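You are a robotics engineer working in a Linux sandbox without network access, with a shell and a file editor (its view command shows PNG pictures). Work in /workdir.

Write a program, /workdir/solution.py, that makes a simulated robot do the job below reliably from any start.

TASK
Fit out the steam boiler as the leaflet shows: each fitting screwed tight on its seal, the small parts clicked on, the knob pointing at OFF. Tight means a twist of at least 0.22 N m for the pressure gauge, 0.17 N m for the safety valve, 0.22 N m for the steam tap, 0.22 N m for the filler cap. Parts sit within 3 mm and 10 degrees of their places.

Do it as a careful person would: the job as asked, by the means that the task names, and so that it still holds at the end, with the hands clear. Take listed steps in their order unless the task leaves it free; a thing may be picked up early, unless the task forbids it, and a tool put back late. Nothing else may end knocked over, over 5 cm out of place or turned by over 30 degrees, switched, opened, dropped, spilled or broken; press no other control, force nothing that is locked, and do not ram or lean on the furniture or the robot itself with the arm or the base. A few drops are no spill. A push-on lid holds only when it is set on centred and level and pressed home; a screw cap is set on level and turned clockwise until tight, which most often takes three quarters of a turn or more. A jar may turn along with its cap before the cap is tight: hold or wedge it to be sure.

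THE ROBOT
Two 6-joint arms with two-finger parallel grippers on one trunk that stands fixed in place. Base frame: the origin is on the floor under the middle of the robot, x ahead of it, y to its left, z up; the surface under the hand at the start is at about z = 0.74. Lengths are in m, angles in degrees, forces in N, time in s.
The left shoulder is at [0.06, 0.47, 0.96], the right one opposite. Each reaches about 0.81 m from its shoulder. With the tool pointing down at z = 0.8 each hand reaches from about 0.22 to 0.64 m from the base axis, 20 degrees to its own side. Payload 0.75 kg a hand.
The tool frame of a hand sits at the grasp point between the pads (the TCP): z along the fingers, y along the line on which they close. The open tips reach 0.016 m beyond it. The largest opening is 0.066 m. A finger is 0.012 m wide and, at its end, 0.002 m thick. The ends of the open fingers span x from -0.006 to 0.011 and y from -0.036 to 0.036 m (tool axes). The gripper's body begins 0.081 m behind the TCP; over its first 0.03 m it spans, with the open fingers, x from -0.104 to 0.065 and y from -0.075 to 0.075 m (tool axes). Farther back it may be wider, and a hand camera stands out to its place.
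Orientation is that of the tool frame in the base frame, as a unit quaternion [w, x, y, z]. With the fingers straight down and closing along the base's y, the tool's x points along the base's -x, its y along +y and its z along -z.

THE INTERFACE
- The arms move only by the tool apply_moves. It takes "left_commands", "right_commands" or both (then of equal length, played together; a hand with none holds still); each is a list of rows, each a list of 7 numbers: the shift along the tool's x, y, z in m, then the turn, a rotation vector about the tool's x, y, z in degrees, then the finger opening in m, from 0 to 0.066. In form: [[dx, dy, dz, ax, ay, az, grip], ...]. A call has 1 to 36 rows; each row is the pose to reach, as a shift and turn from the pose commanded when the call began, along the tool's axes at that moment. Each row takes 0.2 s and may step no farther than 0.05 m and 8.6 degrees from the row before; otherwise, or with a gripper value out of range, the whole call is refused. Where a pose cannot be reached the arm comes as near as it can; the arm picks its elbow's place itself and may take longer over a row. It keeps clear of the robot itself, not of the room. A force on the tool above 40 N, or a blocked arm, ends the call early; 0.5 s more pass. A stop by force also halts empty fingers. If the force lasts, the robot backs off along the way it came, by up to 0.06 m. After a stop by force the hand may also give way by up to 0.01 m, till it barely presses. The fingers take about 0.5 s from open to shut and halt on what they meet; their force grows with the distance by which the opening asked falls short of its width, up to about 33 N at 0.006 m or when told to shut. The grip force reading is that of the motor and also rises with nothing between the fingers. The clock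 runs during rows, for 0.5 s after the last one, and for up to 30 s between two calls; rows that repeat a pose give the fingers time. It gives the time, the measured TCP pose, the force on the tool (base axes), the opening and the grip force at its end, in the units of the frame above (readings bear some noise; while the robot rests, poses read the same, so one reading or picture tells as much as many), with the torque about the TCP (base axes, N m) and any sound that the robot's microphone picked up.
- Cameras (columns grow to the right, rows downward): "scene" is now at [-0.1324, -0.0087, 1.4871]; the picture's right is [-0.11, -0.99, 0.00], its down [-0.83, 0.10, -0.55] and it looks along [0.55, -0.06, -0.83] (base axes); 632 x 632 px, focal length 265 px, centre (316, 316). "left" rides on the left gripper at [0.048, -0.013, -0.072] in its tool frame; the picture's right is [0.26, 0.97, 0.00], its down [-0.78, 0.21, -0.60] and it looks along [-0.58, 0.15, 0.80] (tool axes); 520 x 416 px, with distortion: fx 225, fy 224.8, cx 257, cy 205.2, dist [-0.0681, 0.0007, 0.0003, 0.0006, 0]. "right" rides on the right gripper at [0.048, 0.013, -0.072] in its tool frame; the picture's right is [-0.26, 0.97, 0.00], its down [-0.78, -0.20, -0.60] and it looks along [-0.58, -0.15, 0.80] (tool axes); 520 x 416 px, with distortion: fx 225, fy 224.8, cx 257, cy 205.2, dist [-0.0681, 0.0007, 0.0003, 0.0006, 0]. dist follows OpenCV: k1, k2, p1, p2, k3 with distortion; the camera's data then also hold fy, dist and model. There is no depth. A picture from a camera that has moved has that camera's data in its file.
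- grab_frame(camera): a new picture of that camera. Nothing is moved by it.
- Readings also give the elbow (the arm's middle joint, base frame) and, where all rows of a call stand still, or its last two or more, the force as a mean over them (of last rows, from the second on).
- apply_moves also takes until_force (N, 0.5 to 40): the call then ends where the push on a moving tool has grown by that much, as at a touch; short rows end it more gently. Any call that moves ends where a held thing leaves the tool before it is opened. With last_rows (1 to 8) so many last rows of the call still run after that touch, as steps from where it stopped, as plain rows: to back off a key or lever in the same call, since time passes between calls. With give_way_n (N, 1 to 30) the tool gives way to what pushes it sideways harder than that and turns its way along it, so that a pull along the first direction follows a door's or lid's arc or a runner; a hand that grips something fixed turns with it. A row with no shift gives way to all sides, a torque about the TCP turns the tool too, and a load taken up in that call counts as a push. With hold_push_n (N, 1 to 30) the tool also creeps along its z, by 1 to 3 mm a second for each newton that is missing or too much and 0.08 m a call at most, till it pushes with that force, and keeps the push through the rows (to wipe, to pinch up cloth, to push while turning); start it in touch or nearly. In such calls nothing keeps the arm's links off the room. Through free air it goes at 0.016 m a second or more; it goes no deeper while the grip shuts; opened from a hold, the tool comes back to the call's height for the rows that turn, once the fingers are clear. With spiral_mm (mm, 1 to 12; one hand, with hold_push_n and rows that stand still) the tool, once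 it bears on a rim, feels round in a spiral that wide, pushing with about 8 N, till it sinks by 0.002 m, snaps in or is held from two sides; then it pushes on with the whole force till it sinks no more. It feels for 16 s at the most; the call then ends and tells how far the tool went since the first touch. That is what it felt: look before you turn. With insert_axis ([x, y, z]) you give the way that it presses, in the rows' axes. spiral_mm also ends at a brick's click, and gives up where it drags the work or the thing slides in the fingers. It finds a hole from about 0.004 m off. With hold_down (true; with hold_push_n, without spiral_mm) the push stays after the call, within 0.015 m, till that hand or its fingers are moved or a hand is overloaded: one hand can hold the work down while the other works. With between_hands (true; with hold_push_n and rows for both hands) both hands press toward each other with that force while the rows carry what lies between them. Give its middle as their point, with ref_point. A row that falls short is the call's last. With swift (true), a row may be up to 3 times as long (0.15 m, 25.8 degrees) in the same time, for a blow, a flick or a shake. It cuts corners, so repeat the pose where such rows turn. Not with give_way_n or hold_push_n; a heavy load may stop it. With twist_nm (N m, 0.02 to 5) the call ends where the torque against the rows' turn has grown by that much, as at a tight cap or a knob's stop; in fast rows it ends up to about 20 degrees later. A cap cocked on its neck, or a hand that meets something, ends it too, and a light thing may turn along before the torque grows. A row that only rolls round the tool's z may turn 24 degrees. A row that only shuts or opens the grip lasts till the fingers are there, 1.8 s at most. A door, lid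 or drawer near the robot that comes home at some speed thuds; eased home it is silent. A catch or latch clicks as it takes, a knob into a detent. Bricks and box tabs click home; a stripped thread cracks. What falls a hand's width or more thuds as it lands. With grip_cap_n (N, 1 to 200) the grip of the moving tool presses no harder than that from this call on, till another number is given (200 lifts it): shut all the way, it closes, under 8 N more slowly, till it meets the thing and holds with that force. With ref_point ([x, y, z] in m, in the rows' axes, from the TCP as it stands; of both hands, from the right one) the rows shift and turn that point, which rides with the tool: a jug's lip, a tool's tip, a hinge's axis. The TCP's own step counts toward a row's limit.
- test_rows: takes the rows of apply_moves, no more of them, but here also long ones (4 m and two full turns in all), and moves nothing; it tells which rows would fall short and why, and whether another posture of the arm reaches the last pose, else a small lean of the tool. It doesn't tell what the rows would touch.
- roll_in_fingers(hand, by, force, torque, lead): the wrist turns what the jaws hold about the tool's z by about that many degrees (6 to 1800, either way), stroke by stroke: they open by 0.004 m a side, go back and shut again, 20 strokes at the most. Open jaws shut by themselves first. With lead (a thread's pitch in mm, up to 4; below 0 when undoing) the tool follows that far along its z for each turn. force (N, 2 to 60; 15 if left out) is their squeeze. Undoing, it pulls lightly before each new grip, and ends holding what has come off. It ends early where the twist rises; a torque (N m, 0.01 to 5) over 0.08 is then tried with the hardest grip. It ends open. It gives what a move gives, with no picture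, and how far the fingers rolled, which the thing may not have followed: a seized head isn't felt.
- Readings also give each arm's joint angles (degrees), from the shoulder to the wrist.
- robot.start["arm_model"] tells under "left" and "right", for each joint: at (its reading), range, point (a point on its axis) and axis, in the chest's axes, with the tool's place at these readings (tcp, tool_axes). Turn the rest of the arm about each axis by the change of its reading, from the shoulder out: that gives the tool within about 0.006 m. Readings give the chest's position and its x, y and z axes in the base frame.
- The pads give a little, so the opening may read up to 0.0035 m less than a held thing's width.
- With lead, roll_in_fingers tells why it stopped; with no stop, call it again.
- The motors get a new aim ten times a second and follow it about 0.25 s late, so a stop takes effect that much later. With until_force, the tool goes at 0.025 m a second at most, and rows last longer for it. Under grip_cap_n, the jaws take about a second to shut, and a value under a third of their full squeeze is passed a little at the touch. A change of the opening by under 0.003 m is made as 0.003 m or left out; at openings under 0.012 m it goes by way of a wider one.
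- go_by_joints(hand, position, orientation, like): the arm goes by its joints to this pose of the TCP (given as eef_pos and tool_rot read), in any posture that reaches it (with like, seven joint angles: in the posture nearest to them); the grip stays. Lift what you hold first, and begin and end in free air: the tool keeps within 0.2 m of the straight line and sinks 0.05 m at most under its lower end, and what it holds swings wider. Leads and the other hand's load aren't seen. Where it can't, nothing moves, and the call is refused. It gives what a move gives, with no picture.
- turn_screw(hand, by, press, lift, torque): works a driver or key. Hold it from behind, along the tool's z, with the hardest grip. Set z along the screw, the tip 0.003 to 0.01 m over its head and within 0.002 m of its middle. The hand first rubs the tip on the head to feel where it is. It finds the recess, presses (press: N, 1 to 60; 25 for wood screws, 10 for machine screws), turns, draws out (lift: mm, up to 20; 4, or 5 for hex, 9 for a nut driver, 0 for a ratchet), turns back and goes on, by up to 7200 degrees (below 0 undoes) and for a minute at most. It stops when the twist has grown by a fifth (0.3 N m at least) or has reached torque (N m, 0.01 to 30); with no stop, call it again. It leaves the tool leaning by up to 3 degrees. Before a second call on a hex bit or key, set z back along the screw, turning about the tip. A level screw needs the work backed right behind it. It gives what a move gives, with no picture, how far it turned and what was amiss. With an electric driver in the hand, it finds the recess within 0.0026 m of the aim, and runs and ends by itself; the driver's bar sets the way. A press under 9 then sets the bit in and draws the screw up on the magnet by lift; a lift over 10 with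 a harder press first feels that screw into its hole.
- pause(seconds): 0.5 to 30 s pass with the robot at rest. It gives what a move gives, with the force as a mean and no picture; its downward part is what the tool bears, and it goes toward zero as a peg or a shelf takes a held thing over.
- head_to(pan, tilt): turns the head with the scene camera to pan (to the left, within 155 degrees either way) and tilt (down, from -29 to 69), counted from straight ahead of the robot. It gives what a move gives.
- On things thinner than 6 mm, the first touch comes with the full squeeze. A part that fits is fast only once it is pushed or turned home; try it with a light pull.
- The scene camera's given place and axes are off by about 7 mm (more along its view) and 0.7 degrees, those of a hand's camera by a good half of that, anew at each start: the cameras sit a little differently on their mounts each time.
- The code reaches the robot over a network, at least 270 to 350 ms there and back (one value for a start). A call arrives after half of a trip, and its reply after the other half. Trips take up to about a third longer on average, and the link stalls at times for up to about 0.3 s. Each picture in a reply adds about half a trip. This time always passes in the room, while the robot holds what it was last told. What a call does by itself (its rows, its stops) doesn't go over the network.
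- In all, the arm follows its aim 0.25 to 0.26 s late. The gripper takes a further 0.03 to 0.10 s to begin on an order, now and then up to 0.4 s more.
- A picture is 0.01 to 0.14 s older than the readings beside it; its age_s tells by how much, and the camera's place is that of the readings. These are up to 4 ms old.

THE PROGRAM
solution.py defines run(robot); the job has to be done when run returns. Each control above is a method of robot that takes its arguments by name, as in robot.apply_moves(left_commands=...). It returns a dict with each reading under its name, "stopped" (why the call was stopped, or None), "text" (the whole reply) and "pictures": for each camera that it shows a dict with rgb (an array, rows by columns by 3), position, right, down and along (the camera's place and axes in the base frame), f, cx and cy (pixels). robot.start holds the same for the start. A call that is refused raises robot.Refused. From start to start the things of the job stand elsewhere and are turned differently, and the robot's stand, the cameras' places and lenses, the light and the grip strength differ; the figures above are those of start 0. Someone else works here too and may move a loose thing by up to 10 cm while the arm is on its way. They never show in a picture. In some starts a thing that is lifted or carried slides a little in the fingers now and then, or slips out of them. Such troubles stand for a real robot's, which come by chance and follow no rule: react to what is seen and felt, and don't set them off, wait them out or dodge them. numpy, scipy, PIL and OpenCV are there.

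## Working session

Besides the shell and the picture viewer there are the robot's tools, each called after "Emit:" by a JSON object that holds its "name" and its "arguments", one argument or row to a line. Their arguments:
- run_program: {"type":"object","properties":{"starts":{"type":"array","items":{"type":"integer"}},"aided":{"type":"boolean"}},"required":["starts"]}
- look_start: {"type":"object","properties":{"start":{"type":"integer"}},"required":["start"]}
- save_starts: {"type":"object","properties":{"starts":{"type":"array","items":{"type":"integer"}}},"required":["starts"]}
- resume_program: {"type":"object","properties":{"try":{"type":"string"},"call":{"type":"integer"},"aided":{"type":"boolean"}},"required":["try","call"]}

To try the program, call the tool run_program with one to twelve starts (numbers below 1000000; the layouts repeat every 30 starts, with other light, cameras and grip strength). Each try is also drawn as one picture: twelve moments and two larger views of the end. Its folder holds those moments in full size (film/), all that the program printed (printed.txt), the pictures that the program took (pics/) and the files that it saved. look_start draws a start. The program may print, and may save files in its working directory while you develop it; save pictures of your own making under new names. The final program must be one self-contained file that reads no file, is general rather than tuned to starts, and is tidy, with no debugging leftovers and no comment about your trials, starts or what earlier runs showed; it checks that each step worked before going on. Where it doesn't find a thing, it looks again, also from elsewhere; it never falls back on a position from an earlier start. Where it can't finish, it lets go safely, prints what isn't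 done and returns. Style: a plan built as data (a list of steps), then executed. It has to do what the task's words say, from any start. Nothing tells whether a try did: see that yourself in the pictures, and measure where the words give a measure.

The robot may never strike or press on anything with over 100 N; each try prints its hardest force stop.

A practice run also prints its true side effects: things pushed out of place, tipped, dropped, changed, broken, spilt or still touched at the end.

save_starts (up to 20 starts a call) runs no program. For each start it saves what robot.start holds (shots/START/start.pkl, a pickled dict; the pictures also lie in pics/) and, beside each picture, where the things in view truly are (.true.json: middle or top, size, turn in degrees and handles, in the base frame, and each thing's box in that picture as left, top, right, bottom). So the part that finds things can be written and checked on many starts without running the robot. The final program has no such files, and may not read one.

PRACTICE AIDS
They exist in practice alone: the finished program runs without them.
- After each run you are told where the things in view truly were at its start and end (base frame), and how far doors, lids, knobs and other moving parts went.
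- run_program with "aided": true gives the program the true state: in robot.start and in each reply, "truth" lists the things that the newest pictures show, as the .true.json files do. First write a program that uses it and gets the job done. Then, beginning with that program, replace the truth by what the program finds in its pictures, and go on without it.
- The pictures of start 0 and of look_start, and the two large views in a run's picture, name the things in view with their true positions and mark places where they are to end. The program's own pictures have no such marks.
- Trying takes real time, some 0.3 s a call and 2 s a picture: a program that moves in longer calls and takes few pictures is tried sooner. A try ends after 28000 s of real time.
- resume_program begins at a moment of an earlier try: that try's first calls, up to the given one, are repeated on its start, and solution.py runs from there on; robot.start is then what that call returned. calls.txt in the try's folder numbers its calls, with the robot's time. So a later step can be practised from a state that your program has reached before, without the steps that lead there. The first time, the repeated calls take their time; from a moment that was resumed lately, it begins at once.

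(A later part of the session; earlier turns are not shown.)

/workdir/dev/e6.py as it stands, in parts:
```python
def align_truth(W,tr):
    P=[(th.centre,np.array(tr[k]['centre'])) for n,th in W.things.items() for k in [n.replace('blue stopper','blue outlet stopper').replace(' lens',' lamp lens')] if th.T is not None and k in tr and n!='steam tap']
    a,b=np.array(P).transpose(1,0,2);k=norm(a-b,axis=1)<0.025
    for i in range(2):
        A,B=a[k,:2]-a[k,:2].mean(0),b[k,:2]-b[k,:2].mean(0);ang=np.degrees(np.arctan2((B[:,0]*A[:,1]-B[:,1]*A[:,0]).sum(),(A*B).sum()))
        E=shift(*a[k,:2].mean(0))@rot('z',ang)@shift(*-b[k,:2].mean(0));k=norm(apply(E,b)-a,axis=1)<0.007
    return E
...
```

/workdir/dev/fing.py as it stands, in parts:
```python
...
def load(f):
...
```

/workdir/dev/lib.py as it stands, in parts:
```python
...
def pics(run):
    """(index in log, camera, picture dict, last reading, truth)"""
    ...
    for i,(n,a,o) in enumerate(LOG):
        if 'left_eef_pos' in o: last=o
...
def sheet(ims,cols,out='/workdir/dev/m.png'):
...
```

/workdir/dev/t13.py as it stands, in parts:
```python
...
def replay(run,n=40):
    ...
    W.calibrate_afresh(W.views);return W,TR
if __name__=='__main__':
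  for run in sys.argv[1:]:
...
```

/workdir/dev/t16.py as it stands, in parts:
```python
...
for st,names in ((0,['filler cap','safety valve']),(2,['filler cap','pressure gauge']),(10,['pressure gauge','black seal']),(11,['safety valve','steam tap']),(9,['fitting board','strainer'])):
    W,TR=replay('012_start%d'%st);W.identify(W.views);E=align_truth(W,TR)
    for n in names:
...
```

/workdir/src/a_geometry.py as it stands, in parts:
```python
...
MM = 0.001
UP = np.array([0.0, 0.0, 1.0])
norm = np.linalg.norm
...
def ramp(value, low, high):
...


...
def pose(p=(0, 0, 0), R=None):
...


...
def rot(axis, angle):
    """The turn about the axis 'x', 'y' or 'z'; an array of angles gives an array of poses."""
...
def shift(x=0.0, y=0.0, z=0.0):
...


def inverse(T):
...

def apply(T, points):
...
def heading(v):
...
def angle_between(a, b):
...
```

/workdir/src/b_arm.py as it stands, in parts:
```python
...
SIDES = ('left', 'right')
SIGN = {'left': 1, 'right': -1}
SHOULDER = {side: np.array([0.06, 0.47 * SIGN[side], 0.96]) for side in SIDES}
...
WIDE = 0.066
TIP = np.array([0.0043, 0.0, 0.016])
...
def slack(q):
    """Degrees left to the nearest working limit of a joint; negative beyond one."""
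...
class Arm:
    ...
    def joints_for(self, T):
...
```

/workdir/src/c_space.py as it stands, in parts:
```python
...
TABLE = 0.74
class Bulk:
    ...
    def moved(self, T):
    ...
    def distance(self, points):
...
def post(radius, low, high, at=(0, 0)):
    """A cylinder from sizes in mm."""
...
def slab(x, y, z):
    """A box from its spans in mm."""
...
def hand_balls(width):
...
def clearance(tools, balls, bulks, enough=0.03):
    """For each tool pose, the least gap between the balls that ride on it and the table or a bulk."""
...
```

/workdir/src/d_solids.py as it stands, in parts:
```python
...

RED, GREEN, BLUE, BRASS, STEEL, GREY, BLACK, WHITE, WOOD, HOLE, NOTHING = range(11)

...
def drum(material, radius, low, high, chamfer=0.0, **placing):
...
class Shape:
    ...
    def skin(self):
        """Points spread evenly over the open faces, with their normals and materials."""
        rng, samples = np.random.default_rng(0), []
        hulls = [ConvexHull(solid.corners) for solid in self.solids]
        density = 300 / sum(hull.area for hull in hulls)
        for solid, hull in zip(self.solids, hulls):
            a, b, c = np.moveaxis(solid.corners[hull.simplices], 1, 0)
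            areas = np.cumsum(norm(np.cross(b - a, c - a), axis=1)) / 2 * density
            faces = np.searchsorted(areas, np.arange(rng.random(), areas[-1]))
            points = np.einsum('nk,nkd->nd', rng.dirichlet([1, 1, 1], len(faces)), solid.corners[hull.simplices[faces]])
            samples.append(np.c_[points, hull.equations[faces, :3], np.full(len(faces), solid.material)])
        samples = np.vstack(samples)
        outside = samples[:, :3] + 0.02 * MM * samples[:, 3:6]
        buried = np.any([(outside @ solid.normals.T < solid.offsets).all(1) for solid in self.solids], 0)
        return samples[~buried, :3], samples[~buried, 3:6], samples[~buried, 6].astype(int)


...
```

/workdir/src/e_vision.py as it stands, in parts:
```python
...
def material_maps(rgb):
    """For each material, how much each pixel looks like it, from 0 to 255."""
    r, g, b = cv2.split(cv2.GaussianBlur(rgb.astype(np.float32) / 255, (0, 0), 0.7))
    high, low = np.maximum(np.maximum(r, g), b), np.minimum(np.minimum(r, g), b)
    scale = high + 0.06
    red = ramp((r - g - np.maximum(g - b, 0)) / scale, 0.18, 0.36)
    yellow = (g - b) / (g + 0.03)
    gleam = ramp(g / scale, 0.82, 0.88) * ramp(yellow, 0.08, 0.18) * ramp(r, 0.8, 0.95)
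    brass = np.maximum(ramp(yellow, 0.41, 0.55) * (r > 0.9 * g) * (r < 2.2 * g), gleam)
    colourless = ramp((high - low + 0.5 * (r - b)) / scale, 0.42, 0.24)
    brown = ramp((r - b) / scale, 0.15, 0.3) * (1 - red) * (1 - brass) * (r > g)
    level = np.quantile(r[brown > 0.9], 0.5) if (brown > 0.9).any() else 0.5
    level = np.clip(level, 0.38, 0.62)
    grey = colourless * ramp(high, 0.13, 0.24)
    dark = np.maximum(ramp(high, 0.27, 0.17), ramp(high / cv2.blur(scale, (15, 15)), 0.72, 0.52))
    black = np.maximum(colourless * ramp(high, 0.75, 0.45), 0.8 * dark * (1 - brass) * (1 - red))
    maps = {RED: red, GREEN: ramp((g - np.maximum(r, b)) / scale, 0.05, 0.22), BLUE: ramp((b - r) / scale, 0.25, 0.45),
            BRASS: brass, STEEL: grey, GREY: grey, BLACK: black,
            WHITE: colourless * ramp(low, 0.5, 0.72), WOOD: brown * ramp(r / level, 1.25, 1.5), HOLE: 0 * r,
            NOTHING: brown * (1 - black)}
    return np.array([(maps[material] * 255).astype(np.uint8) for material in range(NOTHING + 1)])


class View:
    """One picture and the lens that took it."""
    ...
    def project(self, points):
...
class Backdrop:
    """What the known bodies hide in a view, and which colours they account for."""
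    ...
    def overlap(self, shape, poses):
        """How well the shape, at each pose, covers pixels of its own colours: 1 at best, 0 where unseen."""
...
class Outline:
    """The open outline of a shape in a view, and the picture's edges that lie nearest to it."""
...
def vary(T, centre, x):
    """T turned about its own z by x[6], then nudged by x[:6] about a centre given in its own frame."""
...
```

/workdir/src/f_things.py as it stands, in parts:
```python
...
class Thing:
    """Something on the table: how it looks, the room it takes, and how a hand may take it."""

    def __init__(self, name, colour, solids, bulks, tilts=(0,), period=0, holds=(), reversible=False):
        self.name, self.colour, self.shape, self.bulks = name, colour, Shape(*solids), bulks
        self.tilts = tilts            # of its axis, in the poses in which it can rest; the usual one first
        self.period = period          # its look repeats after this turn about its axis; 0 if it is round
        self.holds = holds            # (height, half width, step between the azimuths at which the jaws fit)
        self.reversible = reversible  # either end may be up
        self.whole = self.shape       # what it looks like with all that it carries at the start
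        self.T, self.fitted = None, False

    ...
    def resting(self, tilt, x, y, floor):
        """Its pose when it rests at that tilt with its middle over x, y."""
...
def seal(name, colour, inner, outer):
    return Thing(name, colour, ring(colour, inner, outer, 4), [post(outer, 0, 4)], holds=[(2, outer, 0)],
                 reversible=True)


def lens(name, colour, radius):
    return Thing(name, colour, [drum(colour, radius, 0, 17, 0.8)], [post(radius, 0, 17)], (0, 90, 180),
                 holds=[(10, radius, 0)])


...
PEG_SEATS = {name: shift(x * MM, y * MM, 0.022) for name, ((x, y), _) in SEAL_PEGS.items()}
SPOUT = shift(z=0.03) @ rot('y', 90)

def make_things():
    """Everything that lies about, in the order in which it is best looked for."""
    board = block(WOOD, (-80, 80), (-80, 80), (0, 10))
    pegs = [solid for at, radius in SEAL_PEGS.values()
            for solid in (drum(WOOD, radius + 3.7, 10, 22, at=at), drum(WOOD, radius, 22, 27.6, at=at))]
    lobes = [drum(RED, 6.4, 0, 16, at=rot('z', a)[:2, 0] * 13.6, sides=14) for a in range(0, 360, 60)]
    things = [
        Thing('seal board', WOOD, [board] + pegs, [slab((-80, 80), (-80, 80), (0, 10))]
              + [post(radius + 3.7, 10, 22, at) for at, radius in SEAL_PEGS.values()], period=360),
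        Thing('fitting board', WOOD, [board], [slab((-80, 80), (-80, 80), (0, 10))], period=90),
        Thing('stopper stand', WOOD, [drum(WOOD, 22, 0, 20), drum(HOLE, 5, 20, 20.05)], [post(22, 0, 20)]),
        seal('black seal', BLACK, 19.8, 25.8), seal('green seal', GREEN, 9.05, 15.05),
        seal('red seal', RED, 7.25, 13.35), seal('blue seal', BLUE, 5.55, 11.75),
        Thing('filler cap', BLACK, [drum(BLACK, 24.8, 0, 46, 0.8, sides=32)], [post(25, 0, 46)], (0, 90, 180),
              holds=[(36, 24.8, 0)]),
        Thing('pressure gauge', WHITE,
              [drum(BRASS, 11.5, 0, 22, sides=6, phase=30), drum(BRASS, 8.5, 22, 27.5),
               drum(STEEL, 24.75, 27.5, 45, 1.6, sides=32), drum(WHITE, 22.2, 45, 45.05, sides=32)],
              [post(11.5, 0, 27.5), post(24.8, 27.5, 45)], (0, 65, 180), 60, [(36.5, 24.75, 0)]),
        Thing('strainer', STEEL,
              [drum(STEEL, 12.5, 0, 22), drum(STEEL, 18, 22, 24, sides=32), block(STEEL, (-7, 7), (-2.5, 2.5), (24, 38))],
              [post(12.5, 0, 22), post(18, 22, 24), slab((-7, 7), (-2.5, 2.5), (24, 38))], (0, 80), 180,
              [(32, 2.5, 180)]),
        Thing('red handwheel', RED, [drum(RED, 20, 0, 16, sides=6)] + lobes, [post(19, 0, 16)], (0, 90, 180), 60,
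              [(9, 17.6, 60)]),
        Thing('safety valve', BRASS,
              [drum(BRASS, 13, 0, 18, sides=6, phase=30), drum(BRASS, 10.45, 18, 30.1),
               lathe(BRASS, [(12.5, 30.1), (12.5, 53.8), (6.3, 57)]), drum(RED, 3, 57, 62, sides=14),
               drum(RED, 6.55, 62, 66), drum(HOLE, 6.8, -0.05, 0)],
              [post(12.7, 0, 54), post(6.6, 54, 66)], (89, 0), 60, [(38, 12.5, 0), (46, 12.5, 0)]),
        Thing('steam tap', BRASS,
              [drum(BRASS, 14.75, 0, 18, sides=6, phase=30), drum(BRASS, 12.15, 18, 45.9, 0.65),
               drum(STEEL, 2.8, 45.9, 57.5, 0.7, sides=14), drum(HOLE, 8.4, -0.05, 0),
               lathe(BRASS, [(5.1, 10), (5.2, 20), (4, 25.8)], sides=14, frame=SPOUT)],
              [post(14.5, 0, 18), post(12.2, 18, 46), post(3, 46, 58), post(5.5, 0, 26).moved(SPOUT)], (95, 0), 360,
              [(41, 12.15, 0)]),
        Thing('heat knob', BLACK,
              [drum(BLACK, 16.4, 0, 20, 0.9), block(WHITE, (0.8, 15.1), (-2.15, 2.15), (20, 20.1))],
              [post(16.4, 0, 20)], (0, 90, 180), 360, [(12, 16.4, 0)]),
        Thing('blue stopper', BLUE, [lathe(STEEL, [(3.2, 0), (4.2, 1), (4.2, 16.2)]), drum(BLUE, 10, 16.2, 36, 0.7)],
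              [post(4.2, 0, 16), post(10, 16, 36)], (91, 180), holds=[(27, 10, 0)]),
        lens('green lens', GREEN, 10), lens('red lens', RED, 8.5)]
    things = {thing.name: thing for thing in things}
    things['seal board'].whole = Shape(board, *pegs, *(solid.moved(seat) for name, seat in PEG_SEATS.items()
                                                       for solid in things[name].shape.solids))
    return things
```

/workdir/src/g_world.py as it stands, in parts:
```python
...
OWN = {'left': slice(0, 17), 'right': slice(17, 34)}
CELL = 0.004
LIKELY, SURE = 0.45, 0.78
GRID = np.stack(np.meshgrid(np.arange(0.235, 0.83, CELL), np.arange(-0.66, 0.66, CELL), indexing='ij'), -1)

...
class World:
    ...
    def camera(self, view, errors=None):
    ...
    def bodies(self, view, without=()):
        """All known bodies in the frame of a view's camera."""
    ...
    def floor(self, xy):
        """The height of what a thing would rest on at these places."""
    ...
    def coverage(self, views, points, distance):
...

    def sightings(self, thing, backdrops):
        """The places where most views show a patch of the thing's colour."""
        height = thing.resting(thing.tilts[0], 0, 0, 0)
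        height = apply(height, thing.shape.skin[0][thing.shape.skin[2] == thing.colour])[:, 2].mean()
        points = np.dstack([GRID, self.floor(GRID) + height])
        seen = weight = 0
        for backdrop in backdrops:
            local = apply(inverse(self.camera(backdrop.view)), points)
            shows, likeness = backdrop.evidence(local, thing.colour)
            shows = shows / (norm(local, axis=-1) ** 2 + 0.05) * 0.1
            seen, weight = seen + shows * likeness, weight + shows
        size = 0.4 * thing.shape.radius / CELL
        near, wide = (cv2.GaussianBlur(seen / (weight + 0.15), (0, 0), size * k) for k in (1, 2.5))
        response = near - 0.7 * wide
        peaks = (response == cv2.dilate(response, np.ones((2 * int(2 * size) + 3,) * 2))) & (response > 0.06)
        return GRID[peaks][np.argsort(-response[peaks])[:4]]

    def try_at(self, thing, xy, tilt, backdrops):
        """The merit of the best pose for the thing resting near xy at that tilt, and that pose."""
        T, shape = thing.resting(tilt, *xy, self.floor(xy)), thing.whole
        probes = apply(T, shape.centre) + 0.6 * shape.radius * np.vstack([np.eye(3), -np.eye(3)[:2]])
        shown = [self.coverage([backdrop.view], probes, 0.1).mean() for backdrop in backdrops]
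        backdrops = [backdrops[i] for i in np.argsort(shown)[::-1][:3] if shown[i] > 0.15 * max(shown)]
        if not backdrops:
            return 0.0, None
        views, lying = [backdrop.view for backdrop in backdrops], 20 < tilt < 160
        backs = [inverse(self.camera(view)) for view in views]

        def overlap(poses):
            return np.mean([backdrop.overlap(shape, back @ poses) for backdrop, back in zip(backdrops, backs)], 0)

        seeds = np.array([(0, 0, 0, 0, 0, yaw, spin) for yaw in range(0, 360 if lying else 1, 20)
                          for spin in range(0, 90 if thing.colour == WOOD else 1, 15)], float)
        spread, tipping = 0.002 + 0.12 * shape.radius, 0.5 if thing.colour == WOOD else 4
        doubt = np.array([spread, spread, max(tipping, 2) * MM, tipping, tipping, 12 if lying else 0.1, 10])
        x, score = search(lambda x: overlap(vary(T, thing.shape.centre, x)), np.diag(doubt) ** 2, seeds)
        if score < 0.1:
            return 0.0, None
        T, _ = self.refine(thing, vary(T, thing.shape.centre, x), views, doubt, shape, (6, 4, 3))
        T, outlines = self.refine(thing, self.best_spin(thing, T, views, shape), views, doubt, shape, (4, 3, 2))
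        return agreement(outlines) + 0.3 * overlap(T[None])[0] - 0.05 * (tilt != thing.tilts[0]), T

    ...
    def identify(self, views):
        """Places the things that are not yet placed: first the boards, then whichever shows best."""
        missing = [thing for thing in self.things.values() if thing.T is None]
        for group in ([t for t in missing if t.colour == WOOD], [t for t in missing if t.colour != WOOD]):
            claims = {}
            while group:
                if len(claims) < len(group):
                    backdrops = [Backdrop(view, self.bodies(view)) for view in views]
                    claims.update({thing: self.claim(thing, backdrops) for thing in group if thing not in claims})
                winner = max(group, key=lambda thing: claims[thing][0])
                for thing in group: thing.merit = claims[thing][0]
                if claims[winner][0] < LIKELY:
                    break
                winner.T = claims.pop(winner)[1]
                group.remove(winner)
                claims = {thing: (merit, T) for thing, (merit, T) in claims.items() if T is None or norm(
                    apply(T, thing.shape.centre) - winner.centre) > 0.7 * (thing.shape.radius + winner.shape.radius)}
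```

View /workdir/start0/pics/000_scene.png

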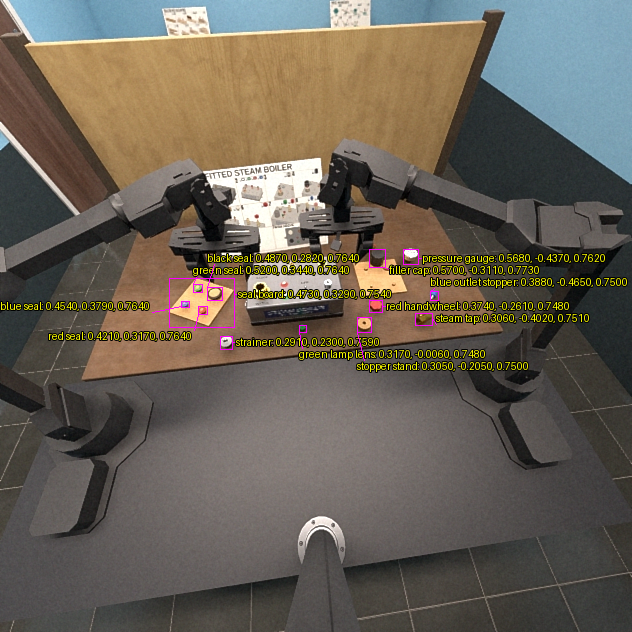

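```bash
cd /workdir; cat > src/i_grasps.py <<'EOF'


# ---------------------------------------------------------------------------- choosing how to take a thing

AZIMUTHS = np.arange(0, 360, 15)
LEANS = np.arange(-135, 136, 7.5)
PINCH = TIP - [0, 0, 0.004]
HOVER = 0.04
REGRASP_COST = 2.0


def grasps(thing):
    """Tool poses in the thing's frame, by their lean from its axis and their azimuth about it."""
    return shift(z=thing.hold[0] * MM) @ rot('z', AZIMUTHS) @ rot('y', 180 - LEANS[:, None]) @ pose(-PINCH)


def opening(thing, play):
    return min(WIDE, 2 * (thing.hold[1] * MM + play))


def awkwardness(arm, tools, width, bulks, lifts=(0, 0.015, HOVER)):
    """The cost of coming straight down to each tool pose; infinite where there is no reach or no room."""
    flat = tools.reshape(-1, 4, 4)
    cost = (angle_between(flat[:, :3, 2], -UP) / 60) ** 2
    cost[cost > 1.4] = np.inf
    spare, room = np.full(len(flat), 99.0), np.full(len(flat), 1.0)
    for lift in lifts:
        open_ = np.isfinite(cost)
        spare[open_] = np.minimum(spare[open_], slack(arm.joints_for(pose(UP * lift) @ flat[open_])))
        cost[spare < 0] = np.inf
    for lift in lifts:
        open_ = np.isfinite(cost)
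        if open_.any():
            room[open_] = np.minimum(room[open_], clearance(pose(UP * lift) @ flat[open_], hand_balls(width), bulks))
        cost[room < 1 * MM] = np.inf
    return (cost + ramp(spare, 16, 0) ** 2 + 2 * ramp(room, 9 * MM, 0) ** 2).reshape(tools.shape[:-2])


class Planner(Mover):
    """Chooses the arm, the grasp and any stop on the table by which a thing gets to its place."""

    def grasp_costs(self, thing, T, bulks, play=0.006):
        tools = T @ grasps(thing)
        return np.array([awkwardness(arm, tools, opening(thing, play), bulks) for arm in self.arms.values()])

    def by_spin(self, thing, T, spins, bulks, stroke=0):
        """The poses that T gives at these steps of spin, and what each grasp costs there."""
        costs = self.grasp_costs(thing, T, bulks, 0.004)
        costs = np.max([np.roll(costs, k, -1) for k in range(stroke + 1)], 0)
        return [(T @ rot('z', AZIMUTHS[k]), np.roll(costs, -k, -1)) for k in spins]

    def free_spots(self, thing, bulks):
        """Free places on the table: one between the arms and one in front of each."""
        points = np.c_[GRID[8::3, ::3].reshape(-1, 2), np.full(GRID[8::3, ::3].size // 2, TABLE + 0.01)]
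        room = np.min([bulk.distance(points) for bulk in bulks], 0) - thing.shape.radius
        crowding = np.where(room > 0.006, 0.08 * ramp(room, 0.05, 0), np.inf)
        far = [norm(points - SHOULDER[side], axis=1) for side in SIDES]
        wishes = [np.maximum(*far)] + [norm(points[:, :2] - (0.42, 0.33 * SIGN[side]), axis=1) / 3 for side in SIDES]
        return [points[np.argmin(wish + crowding), :2] for wish in wishes]

    def stops(self, thing, bulks):
        """The poses in which the thing could be set down on its way, with the grasps' costs."""
        every, found = range(len(AZIMUTHS)), []
        for x, y in self.free_spots(thing, bulks):
            for tilt in thing.tilts:
                T = thing.resting(tilt, 0, 0, TABLE)
                if tilt == 0:
                    found += self.by_spin(thing, shift(x, y) @ T, every, bulks)
                elif tilt < 160 and thing.period != 360:
                    for yaw in range(0, 360, 30):
                        found += self.by_spin(thing, shift(x, y) @ rot('z', yaw) @ T, every, bulks)
                elif tilt < 160 and abs(angle_between(thing.T[:3, 2], UP) - tilt) < 15:
                    T = T @ rot('z', 180 - heading(thing.T[2, :2]))
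                    for yaw in range(0, 360, 30):
                        found += self.by_spin(thing, shift(x, y) @ rot('z', yaw) @ T, [0], bulks)
        return found

    def plan_transfer(self, thing, goals, bulks):
        """The first carry of the cheapest way to one of the goals: cost, arm, grasp, pose to set the thing at,
        and whether that is a goal."""
        G, step = grasps(thing), thing.hold[2]
        fits = clearance(shift(z=2) @ G, hand_balls(opening(thing, 0.002)),
                         [bulk.moved(shift(z=2)) for bulk in thing.bulks]).reshape(G.shape[:2]) > 0
        fits &= (AZIMUTHS % step == 0) if step else True
        taking = self.grasp_costs(thing, thing.T, bulks + [bulk.moved(thing.T) for bulk in thing.bulks])
        own = np.where(fits, 0, np.inf)
        places = goals
        onward = np.array([cost for _, cost in goals]) + own
        if (taking + onward).min() > REGRASP_COST + 1:
            stops = self.stops(thing, bulks)
            places, there = goals + stops, np.array([cost for _, cost in stops], np.float32) + own.astype(np.float32)
            for _ in range(2):
                rest = (there + onward.min(0)).min((1, 2, 3), keepdims=True)
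                onward = np.vstack([onward[:len(goals)], there + rest + REGRASP_COST])
        total = taking + onward
        place, side, lean, azimuth = np.unravel_index(total.argmin(), total.shape)
        return total.min(), self.arms[SIDES[side]], G[lean, azimuth], places[place][0], place < len(goals)
EOF
python3 - <<'EOF'
import re
s=open('/workdir/src/f_things.py').read()
s=s.replace("period=0, holds=(), reversible=False)","period=0, hold=None, reversible=False)")
s=s.replace("self.holds = holds            # (height","self.hold = hold              # (height")
s=s.replace("holds=[(2, outer, 0)]","hold=(2, outer, 0)").replace("holds=[(10, radius, 0)]","hold=(11, radius, 0)").replace("holds=[(36, 24.8, 0)]","hold=(34, 24.8, 0)")
s=s.replace("[(36.5, 24.75, 0)]","(36.5, 24.75, 0)").replace("[(32, 2.5, 180)]","(32, 2.5, 180)").replace("[(9, 17.6, 60)]","(10, 17.6, 60)").replace("[(38, 12.5, 0), (46, 12.5, 0)]","(41, 12.5, 0)").replace("[(41, 12.15, 0)]","(40, 12.15, 0)").replace("[(12, 16.4, 0)]","(12, 16.4, 0)").replace("holds=[(27, 10, 0)]","hold=(27, 10, 0)")
open('/workdir/src/f_things.py','w').write(s)
EOF
grep -n "hold" src/f_things.py | head -20; ls runs/012_start0/pics | head -50; sed -n 1,12p runs/012_start0/calls.txt; tail -3 runs/012_start0/calls.txt; python3 - <<'EOF'
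import pickle
t=pickle.load(open('/workdir/runs/012_start0/truth.pkl','rb'))
for k,v in t.items(): print(k,{a:b for a,b in v.items() if a not in('name','box')})
EOF
```

```text
52:    def __init__(self, name, colour, solids, bulks, tilts=(0,), period=0, hold=None, reversible=False):
56:        self.hold = hold              # (height, half width, step between the azimuths at which the jaws fit)
72:    return Thing(name, colour, ring(colour, inner, outer, 4), [post(outer, 0, 4)], hold=(2, outer, 0),
78:                 hold=(11, radius, 0))
101:              hold=(34, 24.8, 0)),
127:              [post(4.2, 0, 16), post(10, 16, 36)], (91, 180), hold=(27, 10, 0)),
000_left.json
000_left.png
000_right.json
000_right.png
000_scene.json
000_scene.png
003_scene.json
003_scene.png
007_left.json
007_left.png
009_left.json
009_left.png
013_left.json
013_left.png
016_left.json
016_left.png
018_left.json
018_left.png
021_left.json
021_left.png
023_left.json
023_left.png
026_left.json
026_left.png
030_left.json
030_left.png
033_left.json
033_left.png
037_right.json
037_right.png
039_right.json
039_right.png
043_right.json
043_right.png
046_right.json
046_right.png
049_right.json
049_right.png
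051_right.json
051_right.png
056_right.json
056_right.png
059_right.json
059_right.png
061_right.json
061_right.png
064_right.json
064_right.png
1 2.9 s go_by_joints
2 4.9 s go_by_joints
3 5.3 s grab_frame
4 12.9 s apply_moves
5 14.0 s apply_moves
6 14.3 s grab_frame
7 17.4 s apply_moves
8 17.8 s grab_frame
9 24.5 s apply_moves
10 28.4 s apply_moves
11 28.7 s grab_frame
12 32.1 s apply_moves
47 130.1 s grab_frame
48 135.4 s apply_moves
49 135.7 s grab_frame
blue seal {'centre': [0.454, 0.379, 0.764], 'size': [0.024, 0.024, 0.004], 'yaw': -118.0, 'tilt': 0, 'foot_top_z': [0.762, 0.766]}
red seal {'centre': [0.421, 0.317, 0.764], 'size': [0.027, 0.027, 0.004], 'yaw': -118.0, 'tilt': 0, 'foot_top_z': [0.762, 0.766]}
green seal {'centre': [0.52, 0.344, 0.764], 'size': [0.03, 0.03, 0.004], 'yaw': -118.0, 'tilt': 0, 'foot_top_z': [0.762, 0.766]}
black seal {'centre': [0.487, 0.282, 0.764], 'size': [0.052, 0.052, 0.004], 'yaw': -118.0, 'tilt': 0, 'foot_top_z': [0.762, 0.766]}
strainer {'centre': [0.291, 0.23, 0.759], 'size': [0.036, 0.036, 0.038], 'yaw': 105.0, 'tilt': 0, 'foot_top_z': [0.74, 0.778]}
pressure gauge {'centre': [0.568, -0.437, 0.762], 'size': [0.05, 0.05, 0.045], 'yaw': 49.0, 'tilt': 0, 'foot_top_z': [0.74, 0.785]}
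safety valve {'centre': [0.642, -0.297, 0.753], 'size': [0.025, 0.028, 0.066], 'yaw': 118.0, 'tilt': 89, 'foot_top_z': [0.74, 0.765]}
steam tap {'centre': [0.306, -0.402, 0.751], 'size': [0.04, 0.032, 0.057], 'yaw': 27.0, 'tilt': 95, 'foot_top_z': [0.726, 0.777]}
filler cap {'centre': [0.57, -0.311, 0.773], 'size': [0.05, 0.05, 0.046], 'yaw': 96.0, 'tilt': 0, 'foot_top_z': [0.75, 0.796]}
red handwheel {'centre': [0.374, -0.261, 0.748], 'size': [0.039, 0.039, 0.016], 'yaw': -95.0, 'tilt': 0, 'foot_top_z': [0.74, 0.756]}
green lamp lens {'centre': [0.317, -0.006, 0.748], 'size': [0.02, 0.02, 0.017], 'yaw': -40.0, 'tilt': 0, 'foot_top_z': [0.74, 0.757]}
heat knob {'centre': [0.69, -0.181, 0.75], 'size': [0.033, 0.033, 0.02], 'yaw': -176.0, 'tilt': 0, 'foot_top_z': [0.74, 0.76]}
blue outlet stopper {'centre': [0.388, -0.465, 0.75], 'size': [0.02, 0.02, 0.036], 'yaw': -123.0, 'tilt': 91, 'foot_top_z': [0.738, 0.762]}
stopper stand {'centre': [0.305, -0.205, 0.75], 'size': [0.044, 0.044, 0.02], 'yaw': -90.0, 'tilt': 0, 'foot_top_z': [0.74, 0.76]}
seal board {'centre': [0.473, 0.329, 0.754], 'size': [0.16, 0.16, 0.028], 'yaw': -118.0, 'tilt': 0, 'foot_top_z': [0.74, 0.768]}
fitting board {'centre': [0.5, -0.305, 0.75], 'size': [0.16, 0.16, 0.02], 'yaw': -90.0, 'tilt': 0, 'foot_top_z': [0.74, 0.76]}
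red lamp lens {'centre': [0.598, 0.043, 0.748], 'size': [0.017, 0.017, 0.017], 'yaw': 179.0, 'tilt': 0, 'foot_top_z': [0.74, 0.757]}
leaflet {'centre': [0.787, 0.07, 0.873], 'size': [0.42, 0.193, 0.265], 'yaw': -85.0, 'tilt': 0, 'foot_top_z': [0.74, 1.005]}
```

```bash
cd /workdir/dev; cat > t17.py <<'EOF'
from t13 import *
ims=[]
for st in (0,1,3,9):
    W,TR=replay('012_start%d'%st);W.identify(W.views);E=align_truth(W,TR);t=TR['fitting board']
    T=E@shift(*t['centre'][:2],TABLE)@rot('z',t['yaw']);c=T[:3,3]
    sh=[W.coverage([v],c[None],.1)[0] for v in W.views];V=[W.views[i] for i in np.argsort(sh)[::-1][:2]]
    for v in V:
        g=np.stack(np.meshgrid(np.arange(-90,90,.5),np.arange(90,-90,-.5)),-1)*MM;P=apply(inverse(W.camera(v))@T,np.dstack([g,np.full(g.shape[:2],.02)]).reshape(-1,3))
        im=cv2.remap(v.rgb[:,:,::-1].copy(),v.project(P).reshape(360,360,2).astype(np.float32),None,cv2.INTER_CUBIC)
        for k in range(-80,81,20):
            for j in range(-80,81,20): cv2.circle(im,(180+2*k,180-2*j),1,(255,0,0),-1)
        ims.append(im)
sheet(ims,4)
EOF
python3 t17.py
```

```text
(no output)
```

View /workdir/dev/m.png

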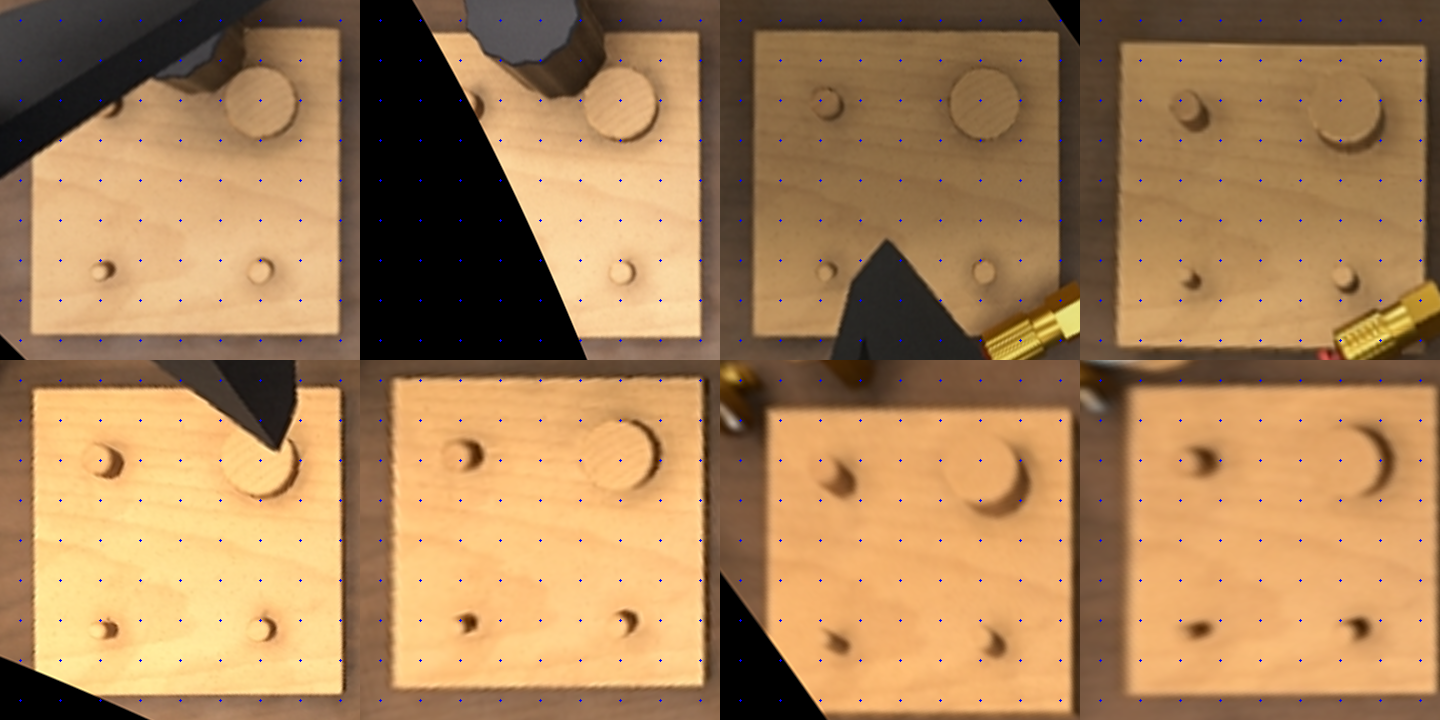

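```bash
cd /workdir; python3 - <<'EOF'
def sub(f,a,b):
    s=open(f).read();assert a in s,(f,a);open(f,'w').write(s.replace(a,b))
sub('src/d_solids.py',"WOOD, HOLE, NOTHING = range(11)","WOOD, PEG, HOLE, NOTHING = range(12)")
sub('src/d_solids.py','''with their normals and materials."""''','''with their normals and materials; the length
        of a normal is the point's weight, which makes small patches of a colour count for more."""''')
sub('src/d_solids.py',"""        return samples[~buried, :3], samples[~buried, 3:6], samples[~buried, 6].astype(int)""",
"""        samples = samples[~buried & (samples[:, 6] < PEG)]
        materials = samples[:, 6].astype(int)
        return samples[:, :3], samples[:, 3:6] / np.sqrt(np.bincount(materials)[materials, None] + 3), materials""")
sub('src/e_vision.py',"WOOD: brown * ramp(r / level, 1.25, 1.5), HOLE: 0 * r,","WOOD: brown * ramp(r / level, 1.25, 1.5), PEG: 0 * r, HOLE: 0 * r,")
sub('src/f_things.py',"""        Thing('fitting board', WOOD, [board], [slab((-80, 80), (-80, 80), (0, 10))], period=90),""",
"""        Thing('fitting board', WOOD, [board] + [drum(PEG, radius, 10, 20, at=at) for at, radius in FITTING_PEGS],
              [slab((-80, 80), (-80, 80), (0, 10))] + [post(radius, 10, 20, at) for at, radius in FITTING_PEGS],
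              period=360),""")
sub('src/f_things.py',"SPOUT = shift","FITTING_PEGS = [((40, 38), 18), ((-39, 39), 7.5), ((-39, -45), 4.5), ((40, -45), 6)]\nSPOUT = shift")
sub('src/g_world.py',"""        spread, tipping = 0.002 + 0.12 * shape.radius, 0.5 if thing.colour == WOOD else 4
        doubt = np.array([spread, spread, max(tipping, 2) * MM, tipping, tipping, 12 if lying else 0.1, 10])
""","""        doubt = self.rest_doubt(thing, T, 0.002 + 0.12 * shape.radius, 12)
""")
sub('src/g_world.py',"""    def sightings(self""","""    def rest_doubt(self, thing, T, spread, swing):
        \"\"\"How far a resting thing may be from T, in the order of vary(); on level ground its tilt is known.\"\"\"
        rim = apply(T, thing.shape.centre)[:2] + thing.shape.radius * rot('z', AZIMUTHS)[:, :2, 0]
        uneven = thing.colour != WOOD and thing.name not in PEG_SEATS and np.ptp(self.floor(rim)) > 0.003
        lying = abs(T[2, 2]) < 0.8
        tipping = 4 if uneven else 2 if lying else 0.3
        return np.array([spread, spread, (4 if uneven else 2) * MM, tipping, tipping, swing if lying else 0.1, 10])

    def sightings(self""")
sub('src/g_world.py',"""first the boards, then whichever shows best.\"\"\"
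        missing = [thing for thing in self.things.values() if thing.T is None]
        for group in ([t for t in missing if t.colour == WOOD], [t for t in missing if t.colour != WOOD]):""",
"""the wooden ones in turn, then whichever shows best.\"\"\"
        missing = [thing for thing in self.things.values() if thing.T is None]
        for group in [[t] for t in missing if t.colour == WOOD] + [[t for t in missing if t.colour != WOOD]]:""")
sub('src/i_grasps.py',"AZIMUTHS = np.arange(0, 360, 15)\n","")
sub('src/g_world.py',"CELL = 0.004\n","CELL = 0.004\nAZIMUTHS = np.arange(0, 360, 15)\n")
EOF
cd dev; (python3 t13.py 012_start0 012_start1 012_start2 012_start3 012_start6 > a.txt &  python3 t13.py 012_start8 012_start9 012_start10 012_start11 > b.txt; wait); cat a.txt b.txt
```

```text
012_start0 6 23 med [0.6 0.7 1. ] []
012_start1 6 25 med [0.6 0.3 0.8] [('steam tap', 'none', True, np.float64(0.33))]
012_start2 6 31 med [0.4 0.9 1.3] [('seal board', 'none', True, np.float64(0.36)), ('fitting board', [8.0, 692.0, -2.0], 0, np.float64(0.75)), ('black seal', 'none', True, np.float64(0.32)), ('pressure gauge', [1.0, 1.0, -3.0], 0, np.float64(0.5)), ('steam tap', 'none', True, np.float64(0.39)), ('green lens', [-0.0, -0.0, -1.0], 0, np.float64(0.5))]
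012_start3 7 30 med [0.4 1.  1. ] [('pressure gauge', [-2.0, 2.0, 1.0], 0, np.float64(0.54)), ('steam tap', 'none', True, np.float64(0.42))]
012_start6 6 25 med [0.3 0.6 1.4] [('steam tap', [-9.0, 14.0, 7.0], -7, np.float64(0.49))]
012_start8 6 19 med [0.3 0.6 1.7] [('filler cap', [1.0, 1.0, -5.0], -4, np.float64(0.53)), ('pressure gauge', 'none', True, np.float64(0.45))]
012_start9 6 27 med [0.6 0.9 1.5] [('pressure gauge', [2.0, 2.0, -3.0], 4, np.float64(0.49)), ('steam tap', 'none', True, np.float64(0.33))]
012_start10 6 27 med [0.7 1.2 2. ] [('seal board', 'none', True, np.float64(0.4)), ('black seal', 'none', True, np.float64(0.38)), ('green seal', [4.0, -7.0, -19.0], 0, np.float64(0.57)), ('blue seal', 'none', True, 0.0), ('filler cap', [0.0, 0.0, -6.0], 0, np.float64(0.54)), ('pressure gauge', [0.0, -1.0, -1.0], 0, np.float64(0.5))]
012_start11 6 31 med [0.6 0.8 2.1] [('blue seal', [-0.0, -4.0, -2.0], 0, np.float64(0.76)), ('filler cap', [-1.0, 4.0, -3.0], 8, np.float64(0.64)), ('pressure gauge', [1.0, 2.0, -2.0], 0, np.float64(0.51)), ('steam tap', [-3.0, 0.0, 2.0], 1, np.float64(0.49))]
```

```bash
cd /workdir/dev; cat > t18.py <<'EOF'
from t13 import *
PAL=np.array([(0,0,255),(0,200,0),(255,0,0),(0,220,255),(160,160,160),(160,160,160),(40,0,40),(255,255,255),(120,180,230),(0,0,0),(0,0,0),(30,60,90)])
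def crop(W,v,th,T,c,shape=None,size=200,maps=False):
    u=v.project(apply(inverse(W.camera(v)),c));r=th.shape.radius*225/norm(W.camera(v)[:3,3]-c)*1.3;k=size/(2*r);h=size/2
    src=v.rgb[:,:,::-1]
    if maps: src=PAL[(v.maps*np.array([1,1,1,1,.8,.8,.9,1,1,0,0,.7])[:,None,None]).argmax(0)].astype(np.uint8)
    im=cv2.warpAffine(src,np.array([[k,0,h-k*u[0]],[0,k,h-k*u[1]]]),(size,size),flags=cv2.INTER_NEAREST if maps else cv2.INTER_CUBIC)
    if T is not None and not maps:
        o=Outline(v,shape or th.shape,inverse(W.camera(v))@T,W.bodies(v,[th]),2)
        if o.count:
            for p,g in zip(v.project(o.points),o.weight*(np.abs(o.offset)<.8)): cv2.circle(im,tuple(((p-u)*k+h).round().astype(int)),1,(255,255,0) if g>.25 else (255,0,255),-1)
    return im[::-1,::-1]
if __name__=='__main__':
  ims=[]
  for a in sys.argv[1:]:
    st,n=a.split(':');W,TR=replay('012_start'+st);th=W.things[n]
    if th.colour!=WOOD:
        keep=W.things;W.things={k:t for k,t in keep.items() if t.colour==WOOD};W.identify(W.views);W.things=keep
    B=[Backdrop(v,W.bodies(v)) for v in W.views];t=TR[n.replace('blue stopper','blue outlet stopper').replace(' lens',' lamp lens')];c=np.array(t['centre'])
    S=W.sightings(th,B);xy=S[np.argmin(norm(S-c[:2],axis=1))];m,T=W.try_at(th,xy,th.tilts[0],B)
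    if T is not None: c=apply(T,th.shape.centre)
    sh=[W.coverage([v],c[None],.1)[0] for v in W.views];I=np.argsort(sh)[::-1][:3]
    print(a,round(m,2),(xy-t['centre'][:2])*1e3,t['tilt'],np.sort(sh)[::-1][:3],T is not None and [round(B[i].overlap(th.whole,(inverse(W.camera(W.views[i]))@T)[None])[0],2) for i in I])
    ims+=[crop(W,W.views[i],th,T,c,th.whole,maps=mp) for i in I for mp in (0,1)]
  sheet(ims,6)
EOF
python3 t18.py "1:steam tap" "9:steam tap" "3:steam tap" "2:seal board" "10:seal board" "8:pressure gauge"
```

```text
1:steam tap 0.33 [  0. -22.] 95 [0.15 0.1  0.07] [np.float64(0.63), np.float64(0.12), np.float64(0.42)]
9:steam tap 0.33 [ 0. 11.] 95 [0.11 0.04 0.03] [np.float64(0.58), np.float64(0.35), np.float64(0.23)]
3:steam tap 0.42 [7. 4.] 95 [0.15 0.13 0.05] [np.float64(0.31), np.float64(0.46), np.float64(0.42)]
2:seal board 0.3 [-15.   2.] 0 [0.18 0.08 0.08] [np.float64(0.43), np.float64(0.37), np.float64(0.49)]
10:seal board 0.24 [-13.  -3.] 0 [0.2  0.1  0.09] [np.float64(0.24), np.float64(0.39), np.float64(0.33)]
8:pressure gauge 0.45 [-4. -4.] 0 [0.11 0.11 0.09] [np.float64(0.59), np.float64(0.45), np.float64(0.27)]
```

View /workdir/dev/m.png

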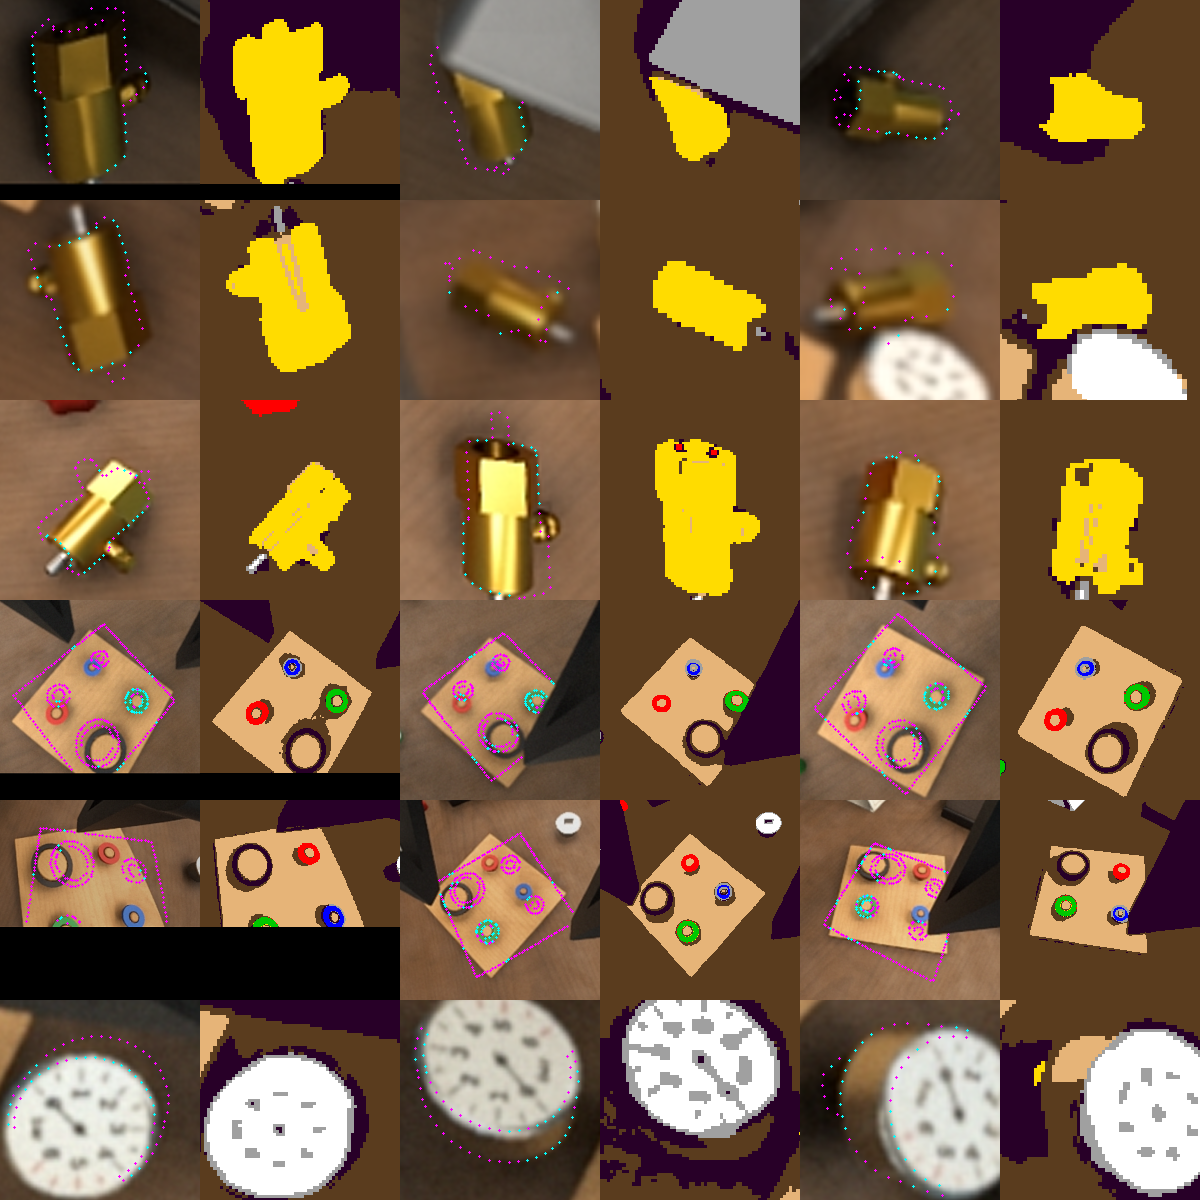

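```bash
cd /workdir/dev; cat > t19.py <<'EOF'
from lib import *
ims=[]
for run in ('010_start0','010_start1'):
  LOG,P=pics(run)
  for n in sys.argv[1:]:
    for i,c,p,o,t in [a for a in P if a[0]+1<len(LOG) and LOG[a[0]+1][0]=='note:part' and LOG[a[0]+1][1]['name']==n][:4]:
        b=np.array(t[n]['box']);m=(b[:2]+b[2:])/2;r=max(b[2:]-b[:2])*.6;k=170/r
        ims.append(cv2.warpAffine(p['rgb'][:,:,::-1],np.array([[k,0,170-k*m[0]],[0,k,170-k*m[1]]]),(340,340),flags=cv2.INTER_CUBIC)[::-1,::-1])
print(len(ims));sheet(ims[:12],4)
EOF
python3 t19.py "pressure gauge" "filler cap"
```

```text
Traceback (most recent call last):
  File "/workdir/dev/t19.py", line 7, in <module>
    b=np.array(t[n]['box']);m=(b[:2]+b[2:])/2;r=max(b[2:]-b[:2])*.6;k=170/r
               ~~~~^^^^^^^
KeyError: 'box'
```

View /workdir/dev/m.png

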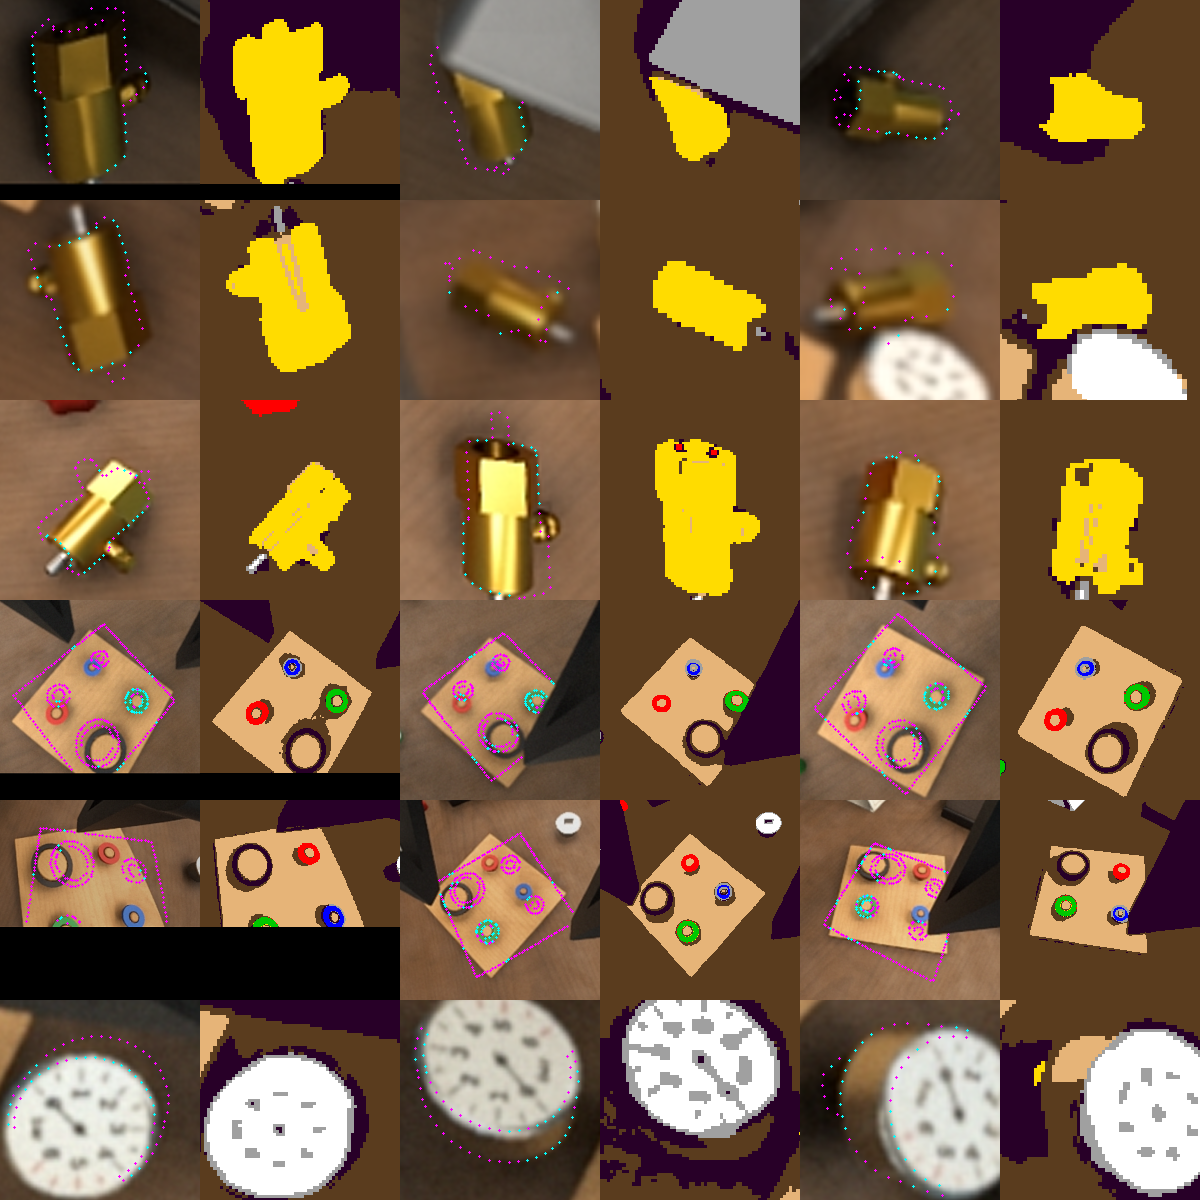

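```bash
cd /workdir/dev; cat > t19.py <<'EOF'
from lib import *
ims=[]
for run in ('010_start0','010_start1'):
  LOG,P=pics(run)
  for n in sys.argv[1:]:
    for i,c,p,o,t in [a for a in P if a[0]+1<len(LOG) and LOG[a[0]+1][0]=='note:part' and LOG[a[0]+1][1]['name']==n][:4]:
        L=np.array([p['right'],p['down'],p['along']])@(np.array(t[n]['centre'])-p['position']);m=View(p).project(L);r=.045*225/norm(L);k=150/r
        ims.append(cv2.warpAffine(p['rgb'][:,:,::-1],np.array([[k,0,150-k*m[0]],[0,k,150-k*m[1]]]),(300,300),flags=cv2.INTER_CUBIC)[::-1,::-1])
print(len(ims));sheet(ims[:12],4)
EOF
python3 t19.py "pressure gauge" "filler cap"
```

```text
8
```

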